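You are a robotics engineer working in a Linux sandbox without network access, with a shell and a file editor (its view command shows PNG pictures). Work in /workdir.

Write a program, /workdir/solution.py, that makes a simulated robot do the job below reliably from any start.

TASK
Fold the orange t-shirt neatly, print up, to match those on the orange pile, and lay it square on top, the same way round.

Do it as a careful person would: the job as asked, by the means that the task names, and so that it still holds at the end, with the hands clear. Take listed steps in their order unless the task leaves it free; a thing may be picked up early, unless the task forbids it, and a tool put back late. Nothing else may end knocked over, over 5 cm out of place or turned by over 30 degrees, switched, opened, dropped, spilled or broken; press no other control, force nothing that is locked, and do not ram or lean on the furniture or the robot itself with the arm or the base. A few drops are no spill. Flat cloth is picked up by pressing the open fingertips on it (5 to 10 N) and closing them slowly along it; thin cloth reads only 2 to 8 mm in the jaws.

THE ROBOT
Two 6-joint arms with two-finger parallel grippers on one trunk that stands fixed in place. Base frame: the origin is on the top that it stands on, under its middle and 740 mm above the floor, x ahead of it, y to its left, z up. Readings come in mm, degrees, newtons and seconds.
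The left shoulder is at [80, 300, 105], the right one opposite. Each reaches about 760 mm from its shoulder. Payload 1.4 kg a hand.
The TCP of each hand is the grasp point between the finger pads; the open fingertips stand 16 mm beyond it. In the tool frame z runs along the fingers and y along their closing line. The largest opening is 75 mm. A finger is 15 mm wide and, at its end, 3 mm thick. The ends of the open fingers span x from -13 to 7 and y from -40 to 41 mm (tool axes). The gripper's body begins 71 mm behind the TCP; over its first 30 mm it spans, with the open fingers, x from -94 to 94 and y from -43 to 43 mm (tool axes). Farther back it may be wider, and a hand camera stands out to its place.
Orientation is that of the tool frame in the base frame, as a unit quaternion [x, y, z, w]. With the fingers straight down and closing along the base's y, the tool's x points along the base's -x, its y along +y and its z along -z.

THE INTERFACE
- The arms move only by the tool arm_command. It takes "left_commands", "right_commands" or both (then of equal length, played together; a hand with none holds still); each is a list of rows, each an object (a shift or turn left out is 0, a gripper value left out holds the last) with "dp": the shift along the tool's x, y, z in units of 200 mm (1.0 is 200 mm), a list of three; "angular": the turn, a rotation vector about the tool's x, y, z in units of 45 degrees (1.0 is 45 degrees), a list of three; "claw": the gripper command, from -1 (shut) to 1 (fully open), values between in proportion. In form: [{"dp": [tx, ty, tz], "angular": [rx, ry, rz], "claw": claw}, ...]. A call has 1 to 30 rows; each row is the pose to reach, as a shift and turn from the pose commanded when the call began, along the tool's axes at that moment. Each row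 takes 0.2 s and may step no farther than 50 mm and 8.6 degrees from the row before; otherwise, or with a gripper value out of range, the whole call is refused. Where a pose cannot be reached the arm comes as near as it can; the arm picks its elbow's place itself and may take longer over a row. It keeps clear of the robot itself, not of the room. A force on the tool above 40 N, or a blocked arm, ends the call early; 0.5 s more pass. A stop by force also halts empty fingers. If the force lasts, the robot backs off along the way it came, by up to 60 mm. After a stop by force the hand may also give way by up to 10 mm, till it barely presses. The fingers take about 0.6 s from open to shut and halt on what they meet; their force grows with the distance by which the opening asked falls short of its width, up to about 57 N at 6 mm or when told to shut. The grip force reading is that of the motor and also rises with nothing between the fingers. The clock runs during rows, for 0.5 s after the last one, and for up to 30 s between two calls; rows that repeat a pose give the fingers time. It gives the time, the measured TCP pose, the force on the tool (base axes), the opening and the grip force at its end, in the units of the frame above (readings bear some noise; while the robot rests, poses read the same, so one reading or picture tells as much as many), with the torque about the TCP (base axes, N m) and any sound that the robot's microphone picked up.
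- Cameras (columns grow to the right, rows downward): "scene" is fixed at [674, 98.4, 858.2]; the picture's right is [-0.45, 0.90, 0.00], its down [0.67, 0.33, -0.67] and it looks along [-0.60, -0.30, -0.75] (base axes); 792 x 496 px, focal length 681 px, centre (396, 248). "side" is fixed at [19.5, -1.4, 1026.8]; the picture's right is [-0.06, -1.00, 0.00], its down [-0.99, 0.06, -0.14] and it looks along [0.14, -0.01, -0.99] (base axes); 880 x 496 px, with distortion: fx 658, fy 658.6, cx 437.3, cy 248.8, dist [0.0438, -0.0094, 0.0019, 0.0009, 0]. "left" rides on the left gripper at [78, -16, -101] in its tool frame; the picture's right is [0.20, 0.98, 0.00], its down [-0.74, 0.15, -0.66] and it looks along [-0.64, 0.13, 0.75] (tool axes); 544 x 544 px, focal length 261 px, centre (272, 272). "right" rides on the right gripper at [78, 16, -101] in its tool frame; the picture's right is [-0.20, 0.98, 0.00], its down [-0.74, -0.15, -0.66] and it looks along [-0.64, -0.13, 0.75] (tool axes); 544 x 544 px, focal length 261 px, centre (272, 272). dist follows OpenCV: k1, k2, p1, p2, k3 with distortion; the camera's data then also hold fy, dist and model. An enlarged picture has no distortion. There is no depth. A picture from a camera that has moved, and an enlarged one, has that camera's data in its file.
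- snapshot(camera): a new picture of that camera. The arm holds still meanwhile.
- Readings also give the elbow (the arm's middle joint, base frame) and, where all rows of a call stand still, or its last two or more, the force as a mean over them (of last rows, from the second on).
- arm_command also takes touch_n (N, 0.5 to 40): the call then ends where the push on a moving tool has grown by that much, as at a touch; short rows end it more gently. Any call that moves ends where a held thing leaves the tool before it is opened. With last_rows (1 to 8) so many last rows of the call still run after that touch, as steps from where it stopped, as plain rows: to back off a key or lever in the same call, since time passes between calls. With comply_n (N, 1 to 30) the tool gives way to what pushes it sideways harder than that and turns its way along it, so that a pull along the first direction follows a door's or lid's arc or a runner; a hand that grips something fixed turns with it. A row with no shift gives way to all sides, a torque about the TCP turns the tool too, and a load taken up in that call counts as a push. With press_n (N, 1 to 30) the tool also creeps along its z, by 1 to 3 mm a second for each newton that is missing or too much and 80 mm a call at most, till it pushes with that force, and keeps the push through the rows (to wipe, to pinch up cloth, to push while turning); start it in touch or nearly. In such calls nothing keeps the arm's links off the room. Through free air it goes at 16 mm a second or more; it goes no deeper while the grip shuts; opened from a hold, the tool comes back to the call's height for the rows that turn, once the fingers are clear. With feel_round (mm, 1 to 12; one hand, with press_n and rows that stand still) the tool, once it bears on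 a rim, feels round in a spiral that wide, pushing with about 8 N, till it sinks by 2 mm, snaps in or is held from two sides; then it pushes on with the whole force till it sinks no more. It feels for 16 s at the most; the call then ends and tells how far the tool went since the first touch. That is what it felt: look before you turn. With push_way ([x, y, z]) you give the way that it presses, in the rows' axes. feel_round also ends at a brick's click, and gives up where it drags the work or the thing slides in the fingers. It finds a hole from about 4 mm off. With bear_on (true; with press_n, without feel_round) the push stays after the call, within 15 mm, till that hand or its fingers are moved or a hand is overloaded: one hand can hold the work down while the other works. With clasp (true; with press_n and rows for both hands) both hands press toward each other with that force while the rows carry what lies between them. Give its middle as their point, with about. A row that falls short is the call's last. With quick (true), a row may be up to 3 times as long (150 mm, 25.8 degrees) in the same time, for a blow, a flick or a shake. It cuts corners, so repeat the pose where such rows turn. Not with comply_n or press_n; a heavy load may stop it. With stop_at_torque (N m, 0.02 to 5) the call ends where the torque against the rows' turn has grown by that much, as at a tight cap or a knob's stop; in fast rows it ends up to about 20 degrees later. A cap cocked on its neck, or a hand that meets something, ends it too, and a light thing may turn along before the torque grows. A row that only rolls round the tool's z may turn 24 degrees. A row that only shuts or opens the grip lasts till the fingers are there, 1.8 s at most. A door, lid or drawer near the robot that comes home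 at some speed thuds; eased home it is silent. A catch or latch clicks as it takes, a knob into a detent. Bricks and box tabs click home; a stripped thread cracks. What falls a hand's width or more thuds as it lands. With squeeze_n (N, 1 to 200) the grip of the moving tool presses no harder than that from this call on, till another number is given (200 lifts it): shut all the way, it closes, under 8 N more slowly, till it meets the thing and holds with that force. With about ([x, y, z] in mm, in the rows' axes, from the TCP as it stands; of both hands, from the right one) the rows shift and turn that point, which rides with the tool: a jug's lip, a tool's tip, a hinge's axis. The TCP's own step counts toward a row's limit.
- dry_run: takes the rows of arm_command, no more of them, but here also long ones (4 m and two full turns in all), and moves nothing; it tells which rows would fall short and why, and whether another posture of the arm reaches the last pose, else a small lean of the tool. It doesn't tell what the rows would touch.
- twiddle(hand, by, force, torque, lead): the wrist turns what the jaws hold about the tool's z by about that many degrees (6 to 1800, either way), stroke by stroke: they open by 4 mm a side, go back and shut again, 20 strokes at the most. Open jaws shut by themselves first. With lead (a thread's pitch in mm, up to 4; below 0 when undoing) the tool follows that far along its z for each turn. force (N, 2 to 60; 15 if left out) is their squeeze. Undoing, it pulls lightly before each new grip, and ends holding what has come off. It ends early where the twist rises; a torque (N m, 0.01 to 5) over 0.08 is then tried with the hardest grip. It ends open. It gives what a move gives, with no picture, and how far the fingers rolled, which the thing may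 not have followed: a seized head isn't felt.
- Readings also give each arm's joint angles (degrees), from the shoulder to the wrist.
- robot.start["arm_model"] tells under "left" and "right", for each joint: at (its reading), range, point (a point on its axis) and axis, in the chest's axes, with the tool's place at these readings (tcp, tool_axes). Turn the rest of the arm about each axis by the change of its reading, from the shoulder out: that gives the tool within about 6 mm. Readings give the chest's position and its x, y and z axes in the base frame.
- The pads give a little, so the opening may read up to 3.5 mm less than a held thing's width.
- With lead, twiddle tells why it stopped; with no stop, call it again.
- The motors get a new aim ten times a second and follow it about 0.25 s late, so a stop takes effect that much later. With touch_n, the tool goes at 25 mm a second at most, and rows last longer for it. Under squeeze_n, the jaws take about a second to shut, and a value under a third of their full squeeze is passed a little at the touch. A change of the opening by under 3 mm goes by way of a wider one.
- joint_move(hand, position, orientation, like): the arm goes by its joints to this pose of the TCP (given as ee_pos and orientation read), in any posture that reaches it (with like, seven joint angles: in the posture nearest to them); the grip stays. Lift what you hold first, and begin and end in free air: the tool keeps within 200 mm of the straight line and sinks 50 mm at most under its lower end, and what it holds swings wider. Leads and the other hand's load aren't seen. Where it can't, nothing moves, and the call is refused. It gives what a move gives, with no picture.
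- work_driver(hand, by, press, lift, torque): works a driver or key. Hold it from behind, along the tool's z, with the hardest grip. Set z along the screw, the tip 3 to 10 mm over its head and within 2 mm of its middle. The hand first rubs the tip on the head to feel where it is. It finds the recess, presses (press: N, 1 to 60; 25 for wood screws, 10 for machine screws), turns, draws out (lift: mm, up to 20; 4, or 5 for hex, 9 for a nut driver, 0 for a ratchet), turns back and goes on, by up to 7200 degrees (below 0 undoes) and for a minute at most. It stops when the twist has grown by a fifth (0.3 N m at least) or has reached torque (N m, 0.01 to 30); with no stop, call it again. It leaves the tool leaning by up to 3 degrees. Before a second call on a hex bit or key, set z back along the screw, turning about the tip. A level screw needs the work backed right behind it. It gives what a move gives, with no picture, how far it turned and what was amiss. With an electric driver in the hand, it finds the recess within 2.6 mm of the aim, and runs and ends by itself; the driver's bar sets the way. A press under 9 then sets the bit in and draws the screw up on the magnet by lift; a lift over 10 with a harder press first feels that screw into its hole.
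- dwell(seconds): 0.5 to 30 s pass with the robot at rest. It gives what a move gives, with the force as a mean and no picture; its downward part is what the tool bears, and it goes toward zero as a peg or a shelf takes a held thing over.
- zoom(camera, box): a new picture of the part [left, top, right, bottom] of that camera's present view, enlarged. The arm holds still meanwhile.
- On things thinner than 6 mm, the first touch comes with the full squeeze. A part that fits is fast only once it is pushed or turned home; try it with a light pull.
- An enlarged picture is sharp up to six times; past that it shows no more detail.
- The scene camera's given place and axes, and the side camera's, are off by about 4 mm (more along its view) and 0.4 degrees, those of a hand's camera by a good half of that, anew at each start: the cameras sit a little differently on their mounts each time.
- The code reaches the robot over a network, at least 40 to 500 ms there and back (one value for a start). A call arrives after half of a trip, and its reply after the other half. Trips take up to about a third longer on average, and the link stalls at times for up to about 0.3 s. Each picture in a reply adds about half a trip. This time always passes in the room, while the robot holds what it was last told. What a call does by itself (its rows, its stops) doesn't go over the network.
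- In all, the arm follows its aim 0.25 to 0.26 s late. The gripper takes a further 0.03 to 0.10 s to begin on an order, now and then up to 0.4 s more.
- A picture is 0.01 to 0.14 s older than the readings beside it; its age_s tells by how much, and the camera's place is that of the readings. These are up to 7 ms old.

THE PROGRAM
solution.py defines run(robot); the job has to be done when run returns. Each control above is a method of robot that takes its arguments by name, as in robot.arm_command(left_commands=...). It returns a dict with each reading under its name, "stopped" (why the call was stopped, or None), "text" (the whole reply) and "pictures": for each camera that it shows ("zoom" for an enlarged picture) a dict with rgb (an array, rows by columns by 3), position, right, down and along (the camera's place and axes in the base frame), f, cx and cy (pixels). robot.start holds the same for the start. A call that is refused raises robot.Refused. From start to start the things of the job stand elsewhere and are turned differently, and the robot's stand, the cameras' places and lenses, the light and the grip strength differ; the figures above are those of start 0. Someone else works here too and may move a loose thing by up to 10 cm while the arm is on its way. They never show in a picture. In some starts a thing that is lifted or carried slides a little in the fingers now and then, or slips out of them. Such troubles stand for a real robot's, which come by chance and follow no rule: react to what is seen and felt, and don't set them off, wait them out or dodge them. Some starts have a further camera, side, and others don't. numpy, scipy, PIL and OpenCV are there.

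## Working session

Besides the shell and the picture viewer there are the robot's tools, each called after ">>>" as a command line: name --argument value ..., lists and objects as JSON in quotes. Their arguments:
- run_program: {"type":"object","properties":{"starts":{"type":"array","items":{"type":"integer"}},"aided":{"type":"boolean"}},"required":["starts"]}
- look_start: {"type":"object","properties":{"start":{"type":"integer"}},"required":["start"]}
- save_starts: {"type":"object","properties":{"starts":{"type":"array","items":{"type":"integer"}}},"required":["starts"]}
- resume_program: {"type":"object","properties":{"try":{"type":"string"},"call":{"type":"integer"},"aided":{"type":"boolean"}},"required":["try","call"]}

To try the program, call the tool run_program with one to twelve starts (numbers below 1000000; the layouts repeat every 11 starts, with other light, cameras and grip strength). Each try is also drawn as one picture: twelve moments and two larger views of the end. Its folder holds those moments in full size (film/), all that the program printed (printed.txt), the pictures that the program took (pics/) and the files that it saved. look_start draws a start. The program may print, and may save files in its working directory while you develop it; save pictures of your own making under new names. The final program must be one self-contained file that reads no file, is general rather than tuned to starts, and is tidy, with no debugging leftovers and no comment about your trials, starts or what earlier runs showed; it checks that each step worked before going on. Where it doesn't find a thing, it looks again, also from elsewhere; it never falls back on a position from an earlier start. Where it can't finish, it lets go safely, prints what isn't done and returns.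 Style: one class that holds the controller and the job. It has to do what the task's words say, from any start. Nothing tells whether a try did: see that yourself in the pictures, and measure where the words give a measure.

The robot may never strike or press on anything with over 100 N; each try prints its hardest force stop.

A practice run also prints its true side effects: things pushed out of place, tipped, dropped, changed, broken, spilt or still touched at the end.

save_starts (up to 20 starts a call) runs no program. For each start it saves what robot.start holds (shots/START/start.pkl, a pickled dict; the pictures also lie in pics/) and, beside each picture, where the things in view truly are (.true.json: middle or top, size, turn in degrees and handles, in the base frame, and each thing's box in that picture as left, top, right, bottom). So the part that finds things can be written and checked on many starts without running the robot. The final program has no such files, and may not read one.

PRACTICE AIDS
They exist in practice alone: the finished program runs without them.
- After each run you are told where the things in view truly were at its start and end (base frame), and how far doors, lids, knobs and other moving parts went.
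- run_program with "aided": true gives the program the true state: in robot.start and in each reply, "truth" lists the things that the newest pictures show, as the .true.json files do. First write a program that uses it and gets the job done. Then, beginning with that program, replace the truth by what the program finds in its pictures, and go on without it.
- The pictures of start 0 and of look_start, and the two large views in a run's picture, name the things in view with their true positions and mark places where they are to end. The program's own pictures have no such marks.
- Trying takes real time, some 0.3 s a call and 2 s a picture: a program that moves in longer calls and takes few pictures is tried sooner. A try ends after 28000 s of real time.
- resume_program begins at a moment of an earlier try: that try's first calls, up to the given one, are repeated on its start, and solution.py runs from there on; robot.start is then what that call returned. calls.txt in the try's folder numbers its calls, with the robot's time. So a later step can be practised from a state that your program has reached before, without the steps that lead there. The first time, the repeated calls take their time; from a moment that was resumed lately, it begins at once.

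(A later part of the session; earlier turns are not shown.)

```bash
cd /workdir; wc -l src/*.py; cat src/a_head.py src/b_motion.py
```

```text
  134 src/a_head.py
  307 src/b_motion.py
  274 src/c_vision.py
  617 src/d_job.py
  110 src/z_dev.py
   15 src/z_push.py
 1457 total
"""Fold the orange t-shirt like those on its pile and lay it square on top.

Lengths are in mm and angles in degrees, in the robot's base frame.
"""
from contextlib import suppress
from itertools import product

import cv2
import numpy as np
from scipy import ndimage, optimize
from scipy.spatial.distance import cdist
from scipy.spatial.transform import Rotation, Slerp

HANDS = ('left', 'right')
SIDE = {'left': 1, 'right': -1}
OTHER = {'left': 'right', 'right': 'left'}
BASE = {hand: np.array([60., 300 * SIDE[hand], 105]) for hand in HANDS}
UP = np.array([0., 0, 1])
UPPER_ARM, FOREARM, WRIST, ELBOW_BEND = 264.1, 252.2, 74.2, 13.75
JOINT_LOW = np.array([-145, -84, 44, -85, -85, -115])
JOINT_HIGH = np.array([145, 114, 171, 85, 85, 115])
JAW = 45

# The top view: a map of the table with x upward and y to the left.
CELL = 2.
MAP_X, MAP_Y = np.meshgrid(np.arange(680, -200, -CELL), np.arange(860, -860, -CELL), indexing='ij')

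# Half the shirt's pattern, as (across from its middle, down from the top of the collar).
COLLAR, SHOULDER, SLEEVE_TIP, CUFF, ARMPIT, HEM = map(np.array, (
    (52., 0), (148., 45), (260., 135), (199., 218), (166., 196), (166., 474)))
PATTERN = np.array([(0, 13), (30, 10), COLLAR, (60, 12), SHOULDER, (206, 85),
                    SLEEVE_TIP, CUFF, ARMPIT, HEM, (0, HEM[1])])
FOLDED_WIDTH, FOLDED_LENGTH = 215., 244.
STRIP_WIDTH = 194.  # With its sides folded under; it spreads a little when it is folded in half.
INSET = 38.  # Of the grips on the strip. Held nearer to its edges, the hanging sleeves pull the side folds open.
TWO_LAYERS, FOUR_LAYERS = 2.65, 3.4  # The least that the jaws read on them.
SIDEWAYS = [(560, 430, 0), (560, 365, 0), (385, 190, 0), (200, 32, 0)]  # The hands' way in laying it on its side.
Z_FOLD = [(-75, 422, 0), (-75, 365, 0), (-224, 182, 32), (-135, 138, 34), (-58, 98, 36), (-10, 50, 16), (3, 26, 0)]
ARC = [(185, 270), (185, 248), (185, 222), (150, 194), (112, 160), (72, 118), (35, 72), (0, 24)]  # Onto the pile.
FLASK = np.array([-73., 5])  # The blue of the print on a shirt of the pile, as (towards the collar, left).
PILE_TOP, PACKET_TOP = 41., 72.


def wrap(angle, period=360):
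    return (angle + period / 2) % period - period / 2


def unit(vector):
    return vector / max(np.linalg.norm(vector), 1e-9)


def heading(vector):
    return np.degrees(np.arctan2(vector[..., 1], vector[..., 0]))


def towards(angle):
    return np.stack([np.cos(np.radians(angle)), np.sin(np.radians(angle))], -1)


def resample(line, step):
    """Points at even steps along a polyline."""
    along = np.r_[0, np.cumsum(np.linalg.norm(np.diff(line, axis=0), axis=1))]
    at = np.arange(0, along[-1], step)
    return np.stack([np.interp(at, along, line[:, k]) for k in range(line.shape[1])], 1)


def tool_axes(yaw, lean):
    """Tool frames: fingers down, back of the hand to `yaw`, then tipped towards the vector `lean`."""
    yaw, lean = np.radians(yaw), np.radians(lean)
    tip = Rotation.from_rotvec(np.c_[lean[:, 1], -lean[:, 0], 0 * yaw])
    return (tip * Rotation.from_rotvec(yaw[:, None] * UP)).as_matrix() @ np.diag([-1., 1, -1])


def solve_arm(hand, at, axes):
    """For tool poses: whether the joints allow each, and balls (x, y, z, radius) that cover the arm."""
    def dot(a, b):
        return (a * b).sum(-1)

    def on_tool(*point):
        return at + axes @ np.array(point, float)

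    wrist = on_tool(-44, 0, -166)
    swing = heading(wrist - BASE[hand])
    out = np.c_[towards(swing), 0 * swing]
    across = np.cross(UP, out)
    fingers = axes[:, :, 2]
    pitch = np.arctan2(dot(fingers, out), -fingers[:, 2])
    front = out * np.cos(pitch)[:, None] + UP * np.sin(pitch)[:, None]
    knuckle = wrist + WRIST * np.cross(front, across)
    shoulder = BASE[hand] + 20 * out
    far, high = dot(knuckle - shoulder, out), (knuckle - shoulder)[:, 2]
    cosine = (far ** 2 + high ** 2 - UPPER_ARM ** 2 - FOREARM ** 2) / (2 * UPPER_ARM * FOREARM)
    bend = np.arccos(np.clip(cosine, -1, 1))
    lift = np.arctan2(far, high) - np.arctan2(FOREARM * np.sin(bend), UPPER_ARM + FOREARM * np.cos(bend))
    roll = np.arctan2(dot(np.cross(-front, axes[:, :, 0]), fingers), dot(-front, axes[:, :, 0]))
    joints = np.c_[swing, np.degrees(lift), np.degrees(bend) + ELBOW_BEND,
                   wrap(180 - np.degrees(pitch + lift + bend) - ELBOW_BEND),
                   np.degrees(np.arcsin(np.clip(dot(fingers, across), -1, 1))), np.degrees(roll)]
    allowed = ((joints > JOINT_LOW) & (joints < JOINT_HIGH)).all(1)
    elbow = shoulder + UPPER_ARM * (out * np.sin(lift)[:, None] + UP * np.cos(lift)[:, None])
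    parts = [(shoulder, elbow, 5, 42), (elbow, knuckle, 6, 42), (wrist, wrist + 75 * front, 2, 35),
             (wrist, on_tool(-44, 0, -105), 2, 36),
             (on_tool(-75, -28, -80), on_tool(-75, 28, -80), 2, 22),
             (on_tool(-10, -28, -65), on_tool(-10, 28, -65), 2, 22),
             (on_tool(25, 0, -110), on_tool(80, -16 * SIDE[hand], -101), 2, 20),
             (on_tool(-12, 0, -25), on_tool(-3, 0, 5), 2, 18)]
    balls = [np.c_[a + (b - a) * k, np.full(len(at), radius)]
             for a, b, count, radius in parts for k in np.linspace(0, 1, count)]
    return allowed, np.stack(balls, 1)


def arm_gaps(left, right):
    """The gap between the arms for each pairing of their postures, given as balls."""
    gaps = cdist(left[..., :3].reshape(-1, 3), right[..., :3].reshape(-1, 3))
    gaps -= left[..., 3].reshape(-1, 1)
    gaps -= right[..., 3].ravel()
    return gaps.reshape(left.shape[:2] + right.shape[:2]).min((1, 3))


class ShirtFolder:
    """The arms' controller, the cameras' reading and the job."""

    def __init__(self, robot):
        self.robot = robot
        self.state = robot.start
        self.cameras = [name for name in ('side', 'scene') if name in robot.start['pictures']]
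        self.sent, self.aim = {}, {hand: np.full(7, 75.) for hand in HANDS}
        self.adopt_readings()
        self.wall = self.edge = self.limit = np.inf
        self.hem_side = self.pile_side = -1
        self.rest_joints = {}
        self.home = self.pile = None
        self.top, self.offset, self.unsure = PILE_TOP, np.zeros(3), False  # The pile's height; its top print's pose on it.

    # ------------------------------------------------------------------ moving

    def pose(self, hand):
        return (np.array(self.state[hand + '_ee_pos'], float),
                Rotation.from_quat(self.state[hand + '_orientation']).as_matrix())

    def free(self, hand, at, axes):
        """Which tool poses are in reach and clear of the wall, the table, the camera pole and the arm itself."""
        allowed, balls = solve_arm(hand, at, axes)
        x, y, z, radius = np.moveaxis(balls, -1, 0)
        foot = np.sqrt((x - BASE[hand][0]) ** 2 + (y - BASE[hand][1]) ** 2 + np.maximum(z - 150, 0) ** 2) - radius
        camera = np.linalg.norm(balls[:, :5, :3] - balls[:, -3:-2, :3], axis=2) - radius[:, :5] - radius[:, -3:-2]
        return (allowed & ((x + radius).max(1) < self.wall - 14) & ((np.hypot(x, y) - radius).min(1) > 32)
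                & (foot[:, -8:].min(1) > 64) & (camera.min(1) > 20)
                & ((z - radius)[:, :-2].min(1) > np.minimum(at[:, 2] - 10, 12)))

    def postures(self, hand, aims):
        """Tool frames for aims (x, y, z, yaw, lean x, lean y), each tipped no more than it must be."""
        tips = np.r_[np.arange(0, 130, 1.5), np.arange(-1.5, -40, -1.5)]
        every = np.repeat(aims, len(tips), 0)
        lean = every[:, 4:6] + np.tile(tips, len(aims))[:, None] * towards(heading(every[:, :3] - BASE[hand]))
        axes = tool_axes(every[:, 3], lean)
        good = self.free(hand, every[:, :3], axes).reshape(len(aims), -1)
        if not good.any(1).all():
            raise RuntimeError(f'the {hand} hand cannot reach {np.round(aims[np.argmin(good.any(1))])}')
        least = np.argmin(np.where(good, np.abs(tips), np.inf), 1)
        return axes.reshape(len(aims), -1, 3, 3)[np.arange(len(aims)), least]

    def plan(self, legs, step=48, turn=8.3, floor=-np.inf):
        """Poses, row by row, for straight legs. A leg gives each hand its new at, yaw, lean or jaw.

        Under `floor` a hand only presses, and keeps the posture that it has there.
        """
        hands = [hand for hand in HANDS if any(hand in leg for leg in legs)]
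        aim = {hand: self.aim[hand] for hand in hands}
        path = {hand: [(*self.sent[hand], 0)] for hand in hands}
        knots = np.linspace(0, 1, 13)
        for leg in legs:
            lines, cost = {}, np.zeros(len(knots) - 1)
            for hand in hands:
                goal, end = leg.get(hand, {}), aim[hand].copy()
                end[:3] = goal.get('at', end[:3] + goal.get('by', 0))
                end[3] = goal.get('yaw', end[3])
                end[4:6] = goal.get('lean', end[4:6])
                end[6] = goal.get('jaw', end[6])
                aims = aim[hand] + knots[:, None] * (end - aim[hand])
                cost = np.maximum(cost, np.linalg.norm(aims[1, :3] - aims[0, :3]) / leg.get('step', step))
                aims[:, 2] = np.maximum(aims[:, 2], floor)
                frames = Rotation.from_matrix([path[hand][-1][1], *self.postures(hand, aims[1:])])
                cost = np.maximum(cost, np.degrees((frames[:-1].inv() * frames[1:]).magnitude()) / turn)
                lines[hand] = aim[hand], end, Slerp(knots, frames)
                aim[hand] = end
            spent = np.r_[0, np.cumsum(cost + 1e-6)]
            count = max(int(np.ceil(spent[-1] - 1e-3)), leg.get('rows', 1))
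            for share in np.interp(np.arange(1, count + 1) / count * spent[-1], spent, knots):
                for hand, (begin, end, frames) in lines.items():
                    now = begin + share * (end - begin)
                    path[hand].append((now[:3], frames(share).as_matrix(), now[6] if leg.get('slowly') else end[6]))
        return {hand: rows[1:] for hand, rows in path.items()}, aim

    def commands(self, path):
        """Poses as rows relative to the poses last commanded."""
        rows = {}
        for hand, poses in path.items():
            at, axes = self.sent[hand]
            rows[hand + '_commands'] = [
                {'dp': (axes.T @ (to - at) / 200).tolist(),
                 'angular': (np.degrees(Rotation.from_matrix(axes.T @ frame).as_rotvec()) / 45).tolist(),
                 'claw': float(jaw / 37.5 - 1)} for to, frame, jaw in poses]
        return rows

    def move(self, *legs, quick=False, floor=-np.inf):
        """Play the legs; raises RuntimeError where the arms did not get to the end."""
        path, aim = self.plan(legs, 140, 25) if quick else self.plan(legs, floor=floor)
        for first in range(0, len(next(iter(path.values()))), 30):
            part = {hand: poses[first:first + 30] for hand, poses in path.items()}
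            self.state = self.robot.arm_command(**self.commands(part), **({'quick': True} if quick else {}))
            self.sent.update({hand: poses[-1][:2] for hand, poses in part.items()})
            lag = max(np.linalg.norm(self.lag(hand)) for hand in part)
            if self.state['stopped'] or 'out of reach' in self.state['text'] or lag > 60:
                self.adopt_readings(part)
                raise RuntimeError(f"a move ended early ({self.state['stopped'] or 'it fell short'})")
        self.aim.update(aim)

    def lag(self, hand):
        """How far the soft arm has stayed behind its command."""
        return self.sent[hand][0] - self.pose(hand)[0]

    def adopt_readings(self, hands=HANDS):
        """Take the measured poses for the commanded ones, as after a stop."""
        for hand in hands:
            at, axes = self.sent[hand] = self.pose(hand)
            lean = np.degrees(np.arccos(np.clip(-axes[2, 2], -1, 1))) * unit(axes[:2, 2])
            back = tool_axes(np.zeros(1), lean[None])[0].T @ axes[:, 0]
            outward = self.outward(hand, at)
            yaw = outward + wrap(-heading(back) - outward)
            self.aim[hand] = np.r_[at, yaw, lean, self.aim[hand][6]]

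    def passable(self, *legs):
        """Whether the arms could play these legs without meeting each other."""
        try:
            path, _ = self.plan(legs)
        except RuntimeError:
            return False
        rows = len(next(iter(path.values())))
        some = np.unique(np.linspace(0, rows - 1, 30).round().astype(int))
        path = {hand: [poses[k] for k in some] for hand, poses in path.items()}
        poses = ([self.sent[hand]] + path.get(hand, [self.sent[hand]] * len(some)) for hand in HANDS)
        gaps = np.diag(arm_gaps(*(solve_arm(hand, *(np.array([pose[k] for pose in rows]) for k in (0, 1)))[1]
                                  for hand, rows in zip(HANDS, poses))))
        return (gaps.min() > min(gaps[0], gaps[-1], 45) - 12
                and 'short' not in self.robot.dry_run(**self.commands(path))['text'])

    @staticmethod
    def outward(hand, at):
        return heading(np.asarray(at[:2]) - BASE[hand][:2])

    @staticmethod
    def ahead(at):
        """The place, or one before it from where a hand gets round its own foot."""
        return np.maximum(at, [240, -np.inf, 0])

    def resting(self, hand):
        """A place from where the arm hides little of the table."""
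        at = [320, 345 * SIDE[hand], 360]
        return {'at': at, 'yaw': self.outward(hand, at), 'lean': 0, 'jaw': JAW}

    def swing(self, hand, goal):
        """Take one hand round its own foot to a goal, at the greater of the two heights."""
        here, there = self.aim[hand], np.r_[goal['at'], goal['yaw'], np.zeros(2) + goal['lean']]
        half = (here[:6] + there) / 2
        out = half[:2] - BASE[hand][:2]
        via = np.r_[BASE[hand][:2] + max(np.linalg.norm(out), 270) * unit(out), max(here[2], there[2])]
        self.move({hand: {'at': via, 'yaw': self.rolled(hand, via, half[3]), 'lean': half[4:]}}, {hand: goal})

    def travel(self, *legs):
        """Play the legs with the hands together or in turn, whichever keeps them apart; false where neither does."""
        in_turn = [[{hand: leg[hand]} for leg in legs] for hand in legs[0]]
        for way in (legs, sum(in_turn, []), sum(in_turn[::-1], [])):
            if self.passable(*way):
                self.move(*way)
                return True
        return False

    def release(self, hands=HANDS, rest=True, jaw=JAW):
        """Open the fingers, draw them up out of the cloth and go to rest."""
        self.move({**{hand: {'by': UP, 'jaw': jaw} for hand in hands}, 'rows': 3}, {hand: {'by': 55 * UP} for hand in hands})
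        legs = [{hand: {'at': self.ahead(self.aim[hand][:3] + 50 * UP)} for hand in hands}]
        if rest:
            legs += [{hand: {'at': [max(self.aim[hand][0], 270), max(SIDE[hand] * self.aim[hand][1], 130) * SIDE[hand], 280],
                             'lean': 0} for hand in hands},
                     {hand: self.resting(hand) for hand in hands}]
        if not self.travel(*legs):
            self.recover()

    def recover(self):
        """Set down what is held, open both hands and bring them to rest by their joints."""
        def attempt(*legs):
            with suppress(RuntimeError, self.robot.Refused):
                self.move(*legs)

        holding = [hand for hand in HANDS if self.holds(hand) and self.aim[hand][2] > 150]
        if holding:
            attempt(*({hand: {'at': [320, 120 * SIDE[hand], z], 'yaw': -35 * SIDE[hand], 'lean': 0} for hand in holding}
                      for z in (max(self.aim[hand][2] for hand in holding), 130)))
        waiting = sorted(HANDS, key=lambda hand: -SIDE[hand] * self.aim[hand][1])
        for back in (0, 50, 100):
            for hand in waiting:
                self.aim[hand][6] = JAW
                self.state = self.robot.arm_command(**self.commands({hand: [(*self.sent[hand], JAW)] * 3}))
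                aside = back * np.r_[unit(np.array(self.resting(hand)['at'][:2]) - self.aim[hand][:2]), 0]
                attempt({hand: {'by': aside + max(200 - self.aim[hand][2], 0) * UP}})
            waiting = [hand for hand in waiting if not self.swing_home(hand)]
        if waiting:
            raise RuntimeError('an arm is stuck')

    def swing_home(self, hand):
        """Bring a hand to rest by its joints; false where it did not get there."""
        rest = self.resting(hand)
        aim = np.r_[rest['at'], rest['yaw'], 0, 0, JAW]
        axes = self.postures(hand, aim[None])[0]
        try:
            self.state = self.robot.joint_move(hand=hand, position=rest['at'], like=self.rest_joints[hand],
                                               orientation=Rotation.from_matrix(axes).as_quat().tolist())
        except self.robot.Refused:
            return False
        self.aim[hand], self.sent[hand] = aim, (aim[:3], axes)
        if np.linalg.norm(self.lag(hand)) > 30:
            self.adopt_readings([hand])
            return False
        return True

    # ---------------------------------------------------------------- pinching

    def pinch_poses(self, hand, spot, inward, height=0, play=25, jaw=JAW):
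        """Ways to set both fingertips at `spot`, closing across the direction `inward`, as (cost, goal)."""
        back, skew, tip = (grid.ravel() for grid in np.meshgrid(
            [180, 0], play * np.arange(-2.4, 2.5, .4), np.arange(-25, 36, 5.), indexing='ij'))
        outward = self.outward(hand, spot)
        yaw = outward + wrap(inward + back + skew - outward)
        lean = tip[:, None] * towards(yaw)
        axes = tool_axes(yaw, lean)
        at = np.r_[spot, height] - 16 * axes[:, :, 2] * [1, 1, 0]
        good = self.free(hand, at + 5 * UP, axes) & self.free(hand, at + 85 * UP, axes) & (np.abs(yaw - outward) < 110)
        cost = (skew / play) ** 2 + (tip / 25) ** 2 + ((yaw - outward) / 110) ** 2
        return [(cost[k], {'at': at[k] + 70 * UP, 'yaw': yaw[k], 'lean': lean[k], 'jaw': jaw}) for k in np.flatnonzero(good)]

    def best_pair(self, ways, drops=(0,)):
        """From the hands' (cost, goal) lists, the cheapest goals that keep the arms apart: (cost, goals)."""
        ways = {hand: sorted(options, key=lambda way: way[0])[:150] for hand, options in ways.items()}
        if not all(ways.values()):
            return np.inf, None

        def balls(hand, drop):
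            if hand not in ways:
                return solve_arm(hand, *(part[None] for part in self.sent[hand]))[1]
            at, yaw, lean = (np.array([goal[key] for _, goal in ways[hand]]) for key in ('at', 'yaw', 'lean'))
            return solve_arm(hand, at - drop * UP, tool_axes(yaw, lean))[1]

        gaps = np.min([arm_gaps(balls('left', drop), balls('right', drop)) for drop in drops], 0)
        costs = np.add.outer(*([cost for cost, _ in ways.get(hand, [(0, None)])] for hand in HANDS))
        costs = costs + np.exp((48 - gaps) / 12)
        best = np.unravel_index(np.argmin(costs), costs.shape)
        return costs[best], {hand: ways[hand][k][1] for hand, k in zip(HANDS, best) if hand in ways}

    def keep_apart(self, stops):
        """Legs through stops of {hand: (place of the pinch, yaw)}, with the hands turned and tipped to stay apart."""
        change = np.array(list(product((-10, 0, 10), *[(-21, -12, -5, 0, 5, 12, 21)] * 2)))
        last, legs = {hand: np.r_[0, self.aim[hand][4:6]] for hand in HANDS}, []
        for stop in stops:
            ways = {}
            for hand, (tip, yaw) in stop.items():
                new = last[hand] + change
                axes = tool_axes(yaw + new[:, 0], new[:, 1:])
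                at = tip - 12 * axes[:, :, 2]
                cost = (change ** 2).sum(1) / 900 + (new ** 2) @ [1 / 400, 1 / 3600, 1 / 3600]
                ways[hand] = [(cost[k], {'at': at[k], 'yaw': yaw + new[k, 0], 'lean': new[k, 1:]})
                              for k in np.flatnonzero(self.free(hand, at, axes))]
            goals = self.best_pair(ways)[1]
            if not goals:
                raise RuntimeError('the arms cannot pass each other')
            last = {hand: np.r_[goal['yaw'] - stop[hand][1], goal['lean']] for hand, goal in goals.items()}
            legs.append(goals)
        return legs

    def hover(self, goals):
        """Bring open hands to their goals from above; false where there is no way."""
        above = {hand: {**goal, 'at': self.ahead(goal['at'] + 40 * UP)} for hand, goal in goals.items()}
        return self.travel(above, goals)

    def pinch(self, goals, height=0):
        """From their goals, press the open fingertips on the cloth, close them slowly along it and lift a little."""
        spots, depths = {}, {}
        for hand, goal in goals.items():
            spots[hand] = np.r_[goal['at'][:2], height + 20]
            depths[hand] = min((np.sum((spots[hand] - BASE[hand])[:2] ** 2) + 230 ** 2) / 1e4, 38)

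        def pressed(rise, **goal):
            return {hand: {'at': at + (rise - depths[hand]) * UP, **goal} for hand, at in spots.items()}

        lifting = ({**pressed(0, jaw=0), 'rows': 3}, {hand: {'at': at + 5 * UP} for hand, at in spots.items()},
                   {**{hand: {'at': at + 45 * UP} for hand, at in spots.items()}, 'step': 30})
        try:
            self.move({hand: {'at': at + 8 * UP} for hand, at in spots.items()}, {**pressed(2), 'step': 15}, pressed(1.6),
                      {**pressed(.6, jaw=0), 'rows': 5, 'slowly': True}, *lifting, floor=height + 16)
        except RuntimeError:
            if 'held thing' not in (self.state['stopped'] or ''):
                raise
            self.move(*lifting, floor=height + 16)

    def holds(self, hand):
        return self.aim[hand][6] < 10 and self.state[hand + '_grip_width'] > .8

    def pinch_any(self, *choices, height=0, least=0, view=None, **options):
        """Pinch by the best of some choices of {hand: (spot, inward)}; gives {hand: its error of aim}, or None.

        With a view of the shirt, each hand corrects its aim by its own camera.
        A hand whose jaws read under `least` has missed the lower layers and pinches again.
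        """
        found = []
        for grips in choices:
            cost, goals = self.best_pair({hand: self.pinch_poses(hand, *grip, height, **options)
                                          for hand, grip in grips.items()}, (-15, 65))
            found.append((cost, cost - sum(SIDE[hand] * spot[1] for hand, (spot, _) in grips.items()) / 100, goals, grips))
        for cost, _, goals, grips in sorted(found, key=lambda way: way[1]):
            if cost < 30 and self.hover(goals):
                errors = {hand: self.aim_error(hand, view, spot) if view else np.zeros(2) for hand, (spot, _) in grips.items()}
                goals = {hand: {**goal, 'at': goal['at'] - np.r_[errors[hand], 0]} for hand, goal in goals.items()}
                self.pinch(goals, height)
                for wider in (10, 20, 30):
                    thin = {hand: goal for hand, goal in goals.items() if self.state[hand + '_grip_width'] < least}
                    if thin:
                        self.move({hand: {'by': -35 * UP} for hand in thin},
                                  {**{hand: {'jaw': JAW + wider} for hand in thin}, 'rows': 3},
                                  {hand: {'at': goal['at']} for hand, goal in thin.items()})
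                        self.pinch(thin, height)
                if all(map(self.holds, goals)):
                    return errors
                self.release(list(goals))
                break
        return None

    def rolled(self, hand, at, yaw, most=103):
        """The yaw nearest to the one asked that the wrist allows here."""
        outward = self.outward(hand, at)
        return np.clip(yaw, outward - most, outward + most)
```

```bash
cd /workdir; cat src/c_vision.py
```

```text
    # ----------------------------------------------------------------- looking

    @staticmethod
    def project(picture, points):
        """Column, row and depth of base-frame points in a picture."""
        ray = points - np.asarray(picture['position'])
        depth = ray @ np.asarray(picture['along'])
        x, y = (ray @ np.asarray(picture[axis]) / np.maximum(depth, 1) for axis in ('right', 'down'))
        if picture.get('dist') is not None:
            k1, k2, p1, p2, k3 = picture['dist']
            r = np.minimum(x * x + y * y, 3)
            gain = 1 + k1 * r + k2 * r ** 2 + k3 * r ** 3
            x, y = (x * gain + 2 * p1 * x * y + p2 * (r + 2 * x * x),
                    y * gain + p1 * (r + 2 * y * y) + 2 * p2 * x * y)
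        return picture['cx'] + picture['f'] * x, picture['cy'] + picture.get('fy', picture['f']) * y, depth

    @staticmethod
    def orange(rgb):
        shade = np.log(cv2.GaussianBlur(rgb.astype('f4'), (0, 0), .7) + 4)
        return (shade[..., 0] - shade[..., 1] > .33) & (shade[..., 1] - shade[..., 2] > .3)

    def top_view(self, picture, height):
        """A picture laid on the map at a height: what is orange, what is in sight, and its colours."""
        rgb = np.ascontiguousarray(picture['rgb'])
        arms = [solve_arm(hand, *(part[None] for part in self.pose(hand)))[1][0] for hand in HANDS]
        posts = [np.c_[np.linspace([x, y, 0], [x, y, top], 40), np.full(40, radius)]
                 for x, y, top, radius in ((0, 0, 950, 18), (60, 300, 105, 36), (60, -300, 105, 36))]
        balls = np.vstack(arms + posts)
        hidden = np.zeros(rgb.shape[:2], 'u1')
        for column, row, depth, radius in zip(*self.project(picture, balls[:, :3]), balls[:, 3]):
            if depth > 60 and max(abs(column), abs(row)) < 5000:
                cv2.circle(hidden, (int(column), int(row)), int((radius + 14) * picture['f'] / depth), 1, -1)
        cloth = self.orange(rgb)
        column, row, depth = self.project(picture, np.dstack([MAP_X, MAP_Y, np.full_like(MAP_X, height)]))

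        def onto_map(image):
            return cv2.remap(image, column.astype('f4') - .5, row.astype('f4') - .5, cv2.INTER_LINEAR)

        seen = (onto_map(((hidden == 0) | ndimage.binary_fill_holes(cloth)).astype('f4')) > .9) & (depth > 0)
        return (onto_map(cloth.astype('f4')) > .5) & seen, seen, onto_map(rgb)

    def snapshot(self, camera):
        return self.robot.snapshot(camera=camera)['pictures'][camera]

    def look(self, height=5):
        """The shirt as the fixed cameras see it: its mask, outline, print, and where the table is in sight."""
        cloth, seen = np.zeros((2,) + MAP_X.shape, bool)
        rgb = np.zeros(MAP_X.shape + (3,), 'u1')
        for camera in self.cameras:
            orange, visible, colours = self.top_view(self.snapshot(camera), height)
            new = visible & ~seen
            cloth[new], rgb[new] = orange[new], colours[new]
            seen |= visible
        cloth &= np.abs(MAP_Y) < 360
        labels, count = ndimage.label(ndimage.binary_fill_holes(ndimage.binary_closing(cloth, iterations=2)))
        if not count:
            raise RuntimeError('the shirt is not in sight')
        mask = labels == 1 + np.argmax(np.bincount(labels.ravel())[1:])
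        border = max(cv2.findContours(mask.astype('u1'), cv2.RETR_EXTERNAL, cv2.CHAIN_APPROX_NONE)[0], key=len)[:, 0]
        border = np.c_[MAP_X[border[:, 1], 0], MAP_Y[0, border[:, 0]]]
        outline = resample(ndimage.gaussian_filter1d(border, 1.2, axis=0, mode='wrap'), 4)
        printed = ndimage.binary_erosion(mask, iterations=4) & ~cloth & seen & (rgb[..., 2] > 1.8 * np.median(rgb[cloth][:, 2]))
        return {'mask': mask, 'seen': seen, 'rgb': rgb, 'outline': outline, 'print': printed,
                'points': np.c_[MAP_X[mask], MAP_Y[mask]], 'height': height,
                'outside': CELL * (ndimage.distance_transform_edt(~mask) - ndimage.distance_transform_edt(mask))}

    def aim_error(self, hand, view, spot):
        """How far a hand lies from where it reads, by where its camera sees the shirt's outline near a spot."""
        picture = self.snapshot(hand)
        cloth, _, rgb = self.top_view(picture, view['height'])
        near = cloth & (np.hypot(MAP_X - spot[0], MAP_Y - spot[1]) < 90)
        if not near.any():
            return np.zeros(2)
        table = ndimage.binary_opening(~cloth & (rgb.min(2) > .45 * np.median(rgb[near][:, 0])), iterations=3)
        rim = near & ndimage.binary_dilation(table, iterations=2) & (np.abs(view['outside']) < 32)
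        if rim.sum() < 25:
            return np.zeros(2)
        rim = np.c_[MAP_X[rim], MAP_Y[rim]]
        ray = picture['position'] - np.r_[spot, view['height']]
        bulge = view['height'] * (np.linalg.norm(ray) / ray[2] - 1) - CELL  # A round edge seen aslant seems wider.
        return optimize.least_squares(lambda shift: np.r_[self.sample(view['outside'], rim + shift) - bulge, shift, shift],
                                      [1., 1], loss='soft_l1', f_scale=4, diff_step=.05).x

    def survey_table(self):
        """Find how far the table goes, and whether a wall or a drop ends it."""
        found = []
        for camera in self.cameras:
            orange, seen, rgb = self.top_view(self.snapshot(camera), 0)
            shade = np.ma.array(np.log(rgb.mean(2) + 4), mask=orange | ~seen | (np.abs(MAP_Y) > 300))
            change = np.abs(shade[:-4] - shade[2:-2]) + np.abs(shade[4:] - shade[2:-2])
            strength = np.ma.median(change, 1).filled(0) * (change.count(1) > 40) * (MAP_X[2:-2, 0] > 380)
            row = np.argmax(strength) + 2
            if strength.max() > .09 and row > 6:
                beyond, before = np.ma.median(shade[max(row - 20, 0):row - 3]), np.ma.median(shade[row + 30:row + 50])
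                found.append((MAP_X[row, 0], bool(beyond - before < -.5)))
        self.edge, drop = found[0] if found else (540., False)
        self.wall = np.inf if drop else self.edge
        self.limit = self.edge - (12 if drop else 56)

    @staticmethod
    def sample(image, points, order=1):
        """Values of a map at table points."""
        cells = [(MAP_X[0, 0] - points[..., 0]) / CELL, (MAP_Y[0, 0] - points[..., 1]) / CELL]
        return ndimage.map_coordinates(image.astype('f4'), cells, order=order, mode='nearest')

    @staticmethod
    def match(outline, shape, usable):
        """Where a piece of the pattern fits the outline best: the error, and a function that places its points."""
        chain = resample(shape, 4)
        centre = chain.mean(0)
        best = (np.inf,)
        for direction in (1, -1):
            index = (np.arange(len(outline))[:, None] + direction * np.arange(len(chain))) % len(outline)
            pieces = outline[index] @ [1, 1j]
            middle = pieces.mean(1, keepdims=True)
            flip = np.array([1, 1j * direction])
            model = (chain - centre) @ flip
            turn = np.exp(1j * np.angle((pieces - middle) @ model.conj()))[:, None]
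            error = np.sqrt(np.mean(np.abs(pieces - middle - turn * model) ** 2, 1))
            error += 1e3 * (1 - usable[index].mean(1))
            k = np.argmin(error)
            if error[k] < best[0]:
                best = error[k], middle[k, 0], turn[k, 0], flip
        error, middle, turn, flip = best

        def place(point):
            z = middle + turn * ((point - centre) @ flip)
            return np.array([z.real, z.imag])

        return error, place

    @staticmethod
    def bends(outline, span=6):
        """How sharply the outline turns at each point; corners are positive, notches negative."""
        ahead, behind = np.roll(outline, -span, 0) - outline, outline - np.roll(outline, span, 0)
        return wrap(heading(ahead) - heading(behind))

    def corner_near(self, view, spot, within=30):
        """The sharpest corner of the outline near a spot, or the spot itself."""
        outline = view['outline']
        distance = np.linalg.norm(outline - spot, axis=1)
        score = np.where(distance < within, self.bends(outline) - distance / 2, -np.inf)
        return outline[np.argmax(score)] if score.max() > 25 else spot

    def grip_at(self, view, tip, depth=18):
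        """A grip on a tip of the cloth: (spot, direction into the cloth), kept on the table and off the wall."""
        points = view['points']
        distance = np.linalg.norm(points - tip, axis=1)
        inward = unit(points[distance < distance.min() + 45].mean(0) - tip)
        spot = tip + depth * inward
        spot[0] = min(spot[0], self.limit)
        return spot, heading(inward)

    def find_sleeve(self, view):
        """A sleeve that lies free on the far side: its tip and where that puts the other shoulder, or None."""
        outline, best = view['outline'], (7.5, None)
        for opening, underarm, splay in product((1, .8, .62), (1, .4), (60, 90, 120)):
            cuff = SLEEVE_TIP + opening * (CUFF - SLEEVE_TIP)
            armpit = cuff + underarm * (ARMPIT - CUFF)
            shape = np.array([(SHOULDER + PATTERN[5]) / 2, PATTERN[5], SLEEVE_TIP, cuff, armpit,
                              armpit + 55 * towards(splay)])
            error, place = self.match(outline, shape, outline[:, 0] > 190)
            error += (1 - opening) * 2 + (1 - underarm) * 2 + abs(splay - 90) / 50
            if error < best[0]:
                best = error, (self.corner_near(view, place(SLEEVE_TIP)), place(SHOULDER * [-1, 1]))
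        return best[1]

    def find_corner(self, view, ends):
        """A free corner from which a straight edge, as long as a hem, runs to one of the held ends: (corner, hand)."""
        outline, found = view['outline'], []
        bends = self.bends(outline, 8)
        peaks = (bends > 55) & (bends == ndimage.maximum_filter1d(bends, 15, mode='wrap'))
        for k, (hand, end), way in product(np.flatnonzero(peaks), ends.items(), (1, -1)):
            corner = self.corner_near(view, outline[k], 15)
            edge = outline[(k + way * np.arange(4, 42)) % len(outline)] - corner
            along = unit(end - corner)
            stray = np.abs(edge @ [-along[1], along[0]]).mean()
            length = np.linalg.norm(end - corner)
            if corner[0] > end[0] + 90 and 170 < length < 350 and edge[-1] @ along > 130 and stray < 22:
                found.append((stray - length / 10, corner, hand))
        return min(found, key=lambda one: one[0])[1:] if found else None

    def find_hem(self, view):
        """Both hem corners, where the hem lies free at its full length."""
        best = (np.inf,)
        for half in (HEM[0], HEM[0] - 12):
            shape = np.array([[half, 360], [half, HEM[1]], [-half, HEM[1]], [-half, 360]])
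            error, place = self.match(view['outline'], shape, view['outline'][:, 0] > 190)
            if error < best[0]:
                best = error, place(shape[1]), place(shape[2])
        return [self.corner_near(view, corner) for corner in best[1:]] if best[0] < 13 else None

    @staticmethod
    def blue(rgb):
        red, green, blue = np.moveaxis(rgb.astype(float), -1, 0)
        return (blue > 1.15 * red) & (blue > 1.08 * green)

    def find_flask(self, view):
        """The middle of the blue in the print, or None where the print does not show."""
        found = view['print'] & self.blue(view['rgb'])
        return np.array([MAP_X[found].mean(), MAP_Y[found].mean()]) if found.sum() > 100 else None

    def read_print(self, picture, near, top):
        """The printed flask nearest to a place: the middle of its blue, the heading of its neck, and the cloth around.

        The heading is None where the neck is hidden, and all is None where no print shows.
        """
        cloth, _, rgb = self.top_view(picture, top)
        labels, _ = ndimage.label(self.blue(rgb))
        found = []
        for label in 1 + np.flatnonzero(np.bincount(labels.ravel())[1:] > 300 / CELL ** 2):
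            flask = np.array([MAP_X[labels == label].mean(), MAP_Y[labels == label].mean()])
            distance = np.hypot(MAP_X - flask[0], MAP_Y - flask[1])
            if cloth[distance < 65].mean() > .3 and np.linalg.norm(flask - near) < 260:
                found.append((flask, distance))
        if not found:
            return None, None, None
        flask, distance = min(found, key=lambda one: np.linalg.norm(one[0] - near))
        around = cloth & (distance < 80)

        def part_at(mask, where):
            labels, _ = ndimage.label(mask)
            return labels == 1 + np.argmax(np.bincount(labels[where], minlength=2)[1:])

        ink = part_at(~cloth & (distance < 75) & (rgb[..., 2] > 1.8 * np.median(rgb[around][:, 2])), distance < 12)
        neck = ink & (distance > 50)
        neck = np.c_[MAP_X[neck], MAP_Y[neck]] - flask
        collar = None
        if len(neck) > 40:
            alike = np.abs(wrap(heading(neck)[:, None] - heading(neck))) < 20
            collar = heading(neck[alike[np.argmax(alike.sum(1))]].mean(0))
        redness = np.log(rgb[..., 0] + 4.) - np.log(rgb[..., 1] + 4.)
        cloth &= redness > .68 * np.median(redness[around])
        cloth = part_at(ndimage.binary_opening(ndimage.binary_fill_holes(
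            ndimage.binary_closing(cloth, iterations=3)), iterations=2), around)
        return flask, collar, np.c_[MAP_X[cloth], MAP_Y[cloth]]

    def on_table(self, lie, points):
        """Pattern points on the table, for a shirt with its collar at lie[:2] and its hem towards lie[2]."""
        points = np.asarray(points, float)
        return lie[:2] + points[..., :1] * self.hem_side * towards(lie[2] - 90) + points[..., 1:] * towards(lie[2])

    def in_pattern(self, lie, points):
        """Table points as (across, down) of a shirt that lies so."""
        return (points - lie[:2]) @ (self.on_table(lie, np.eye(2)) - lie[:2]).T

    def fit_pattern(self, view, down, whole):
        """Fit the pattern, whole or without its near side, to a shirt with its hem roughly towards `down`.

        Gives the lie, how much the shirt is shorter than the pattern, and the misfit of the body and of the sleeves.
        """
        rim = resample(np.vstack([PATTERN[::-1] * [-1, 1], PATTERN[1:]]), 6)
        rim = rim[whole | (rim[:, 0] > -75)]
        distance = view['outside']
        clear = ndimage.binary_erosion(view['seen'], iterations=4) & (MAP_X < self.edge - 8)
        sleeve = (np.abs(rim[:, 0]) > 150) & (rim[:, 1] < 235)
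        lie = np.array([0., 0, down])
        across, along = self.in_pattern(lie, view['points']).T
        side = np.percentile(across[along > along.max() - 180], 98)
        fit = np.r_[self.on_table(lie, [side - HEM[0], along.max() - HEM[1] + 10]), down, 10]

        def laid(fit):
            return self.on_table(fit, rim - np.outer(rim[:, 1] > 260, [0, fit[3]]))

        for scale in (30, 12, 5):
            used = self.sample(clear, laid(fit), 0) > 0
            if used.sum() < 60:
                return fit[:3], 0, np.inf, np.inf
            fit = optimize.least_squares(
                lambda fit: np.r_[self.sample(distance, laid(fit)[used]) * np.where(sleeve[used], .4, 1), fit[3] / 8],
                fit, loss='cauchy', f_scale=scale, x_scale=[1, 1, .2, 1]).x
        error = np.abs(self.sample(distance, laid(fit)))
        return fit[:3], fit[3], np.percentile(error[used & ~sleeve], 95), np.percentile(np.r_[0, error[used & sleeve]], 90)
```

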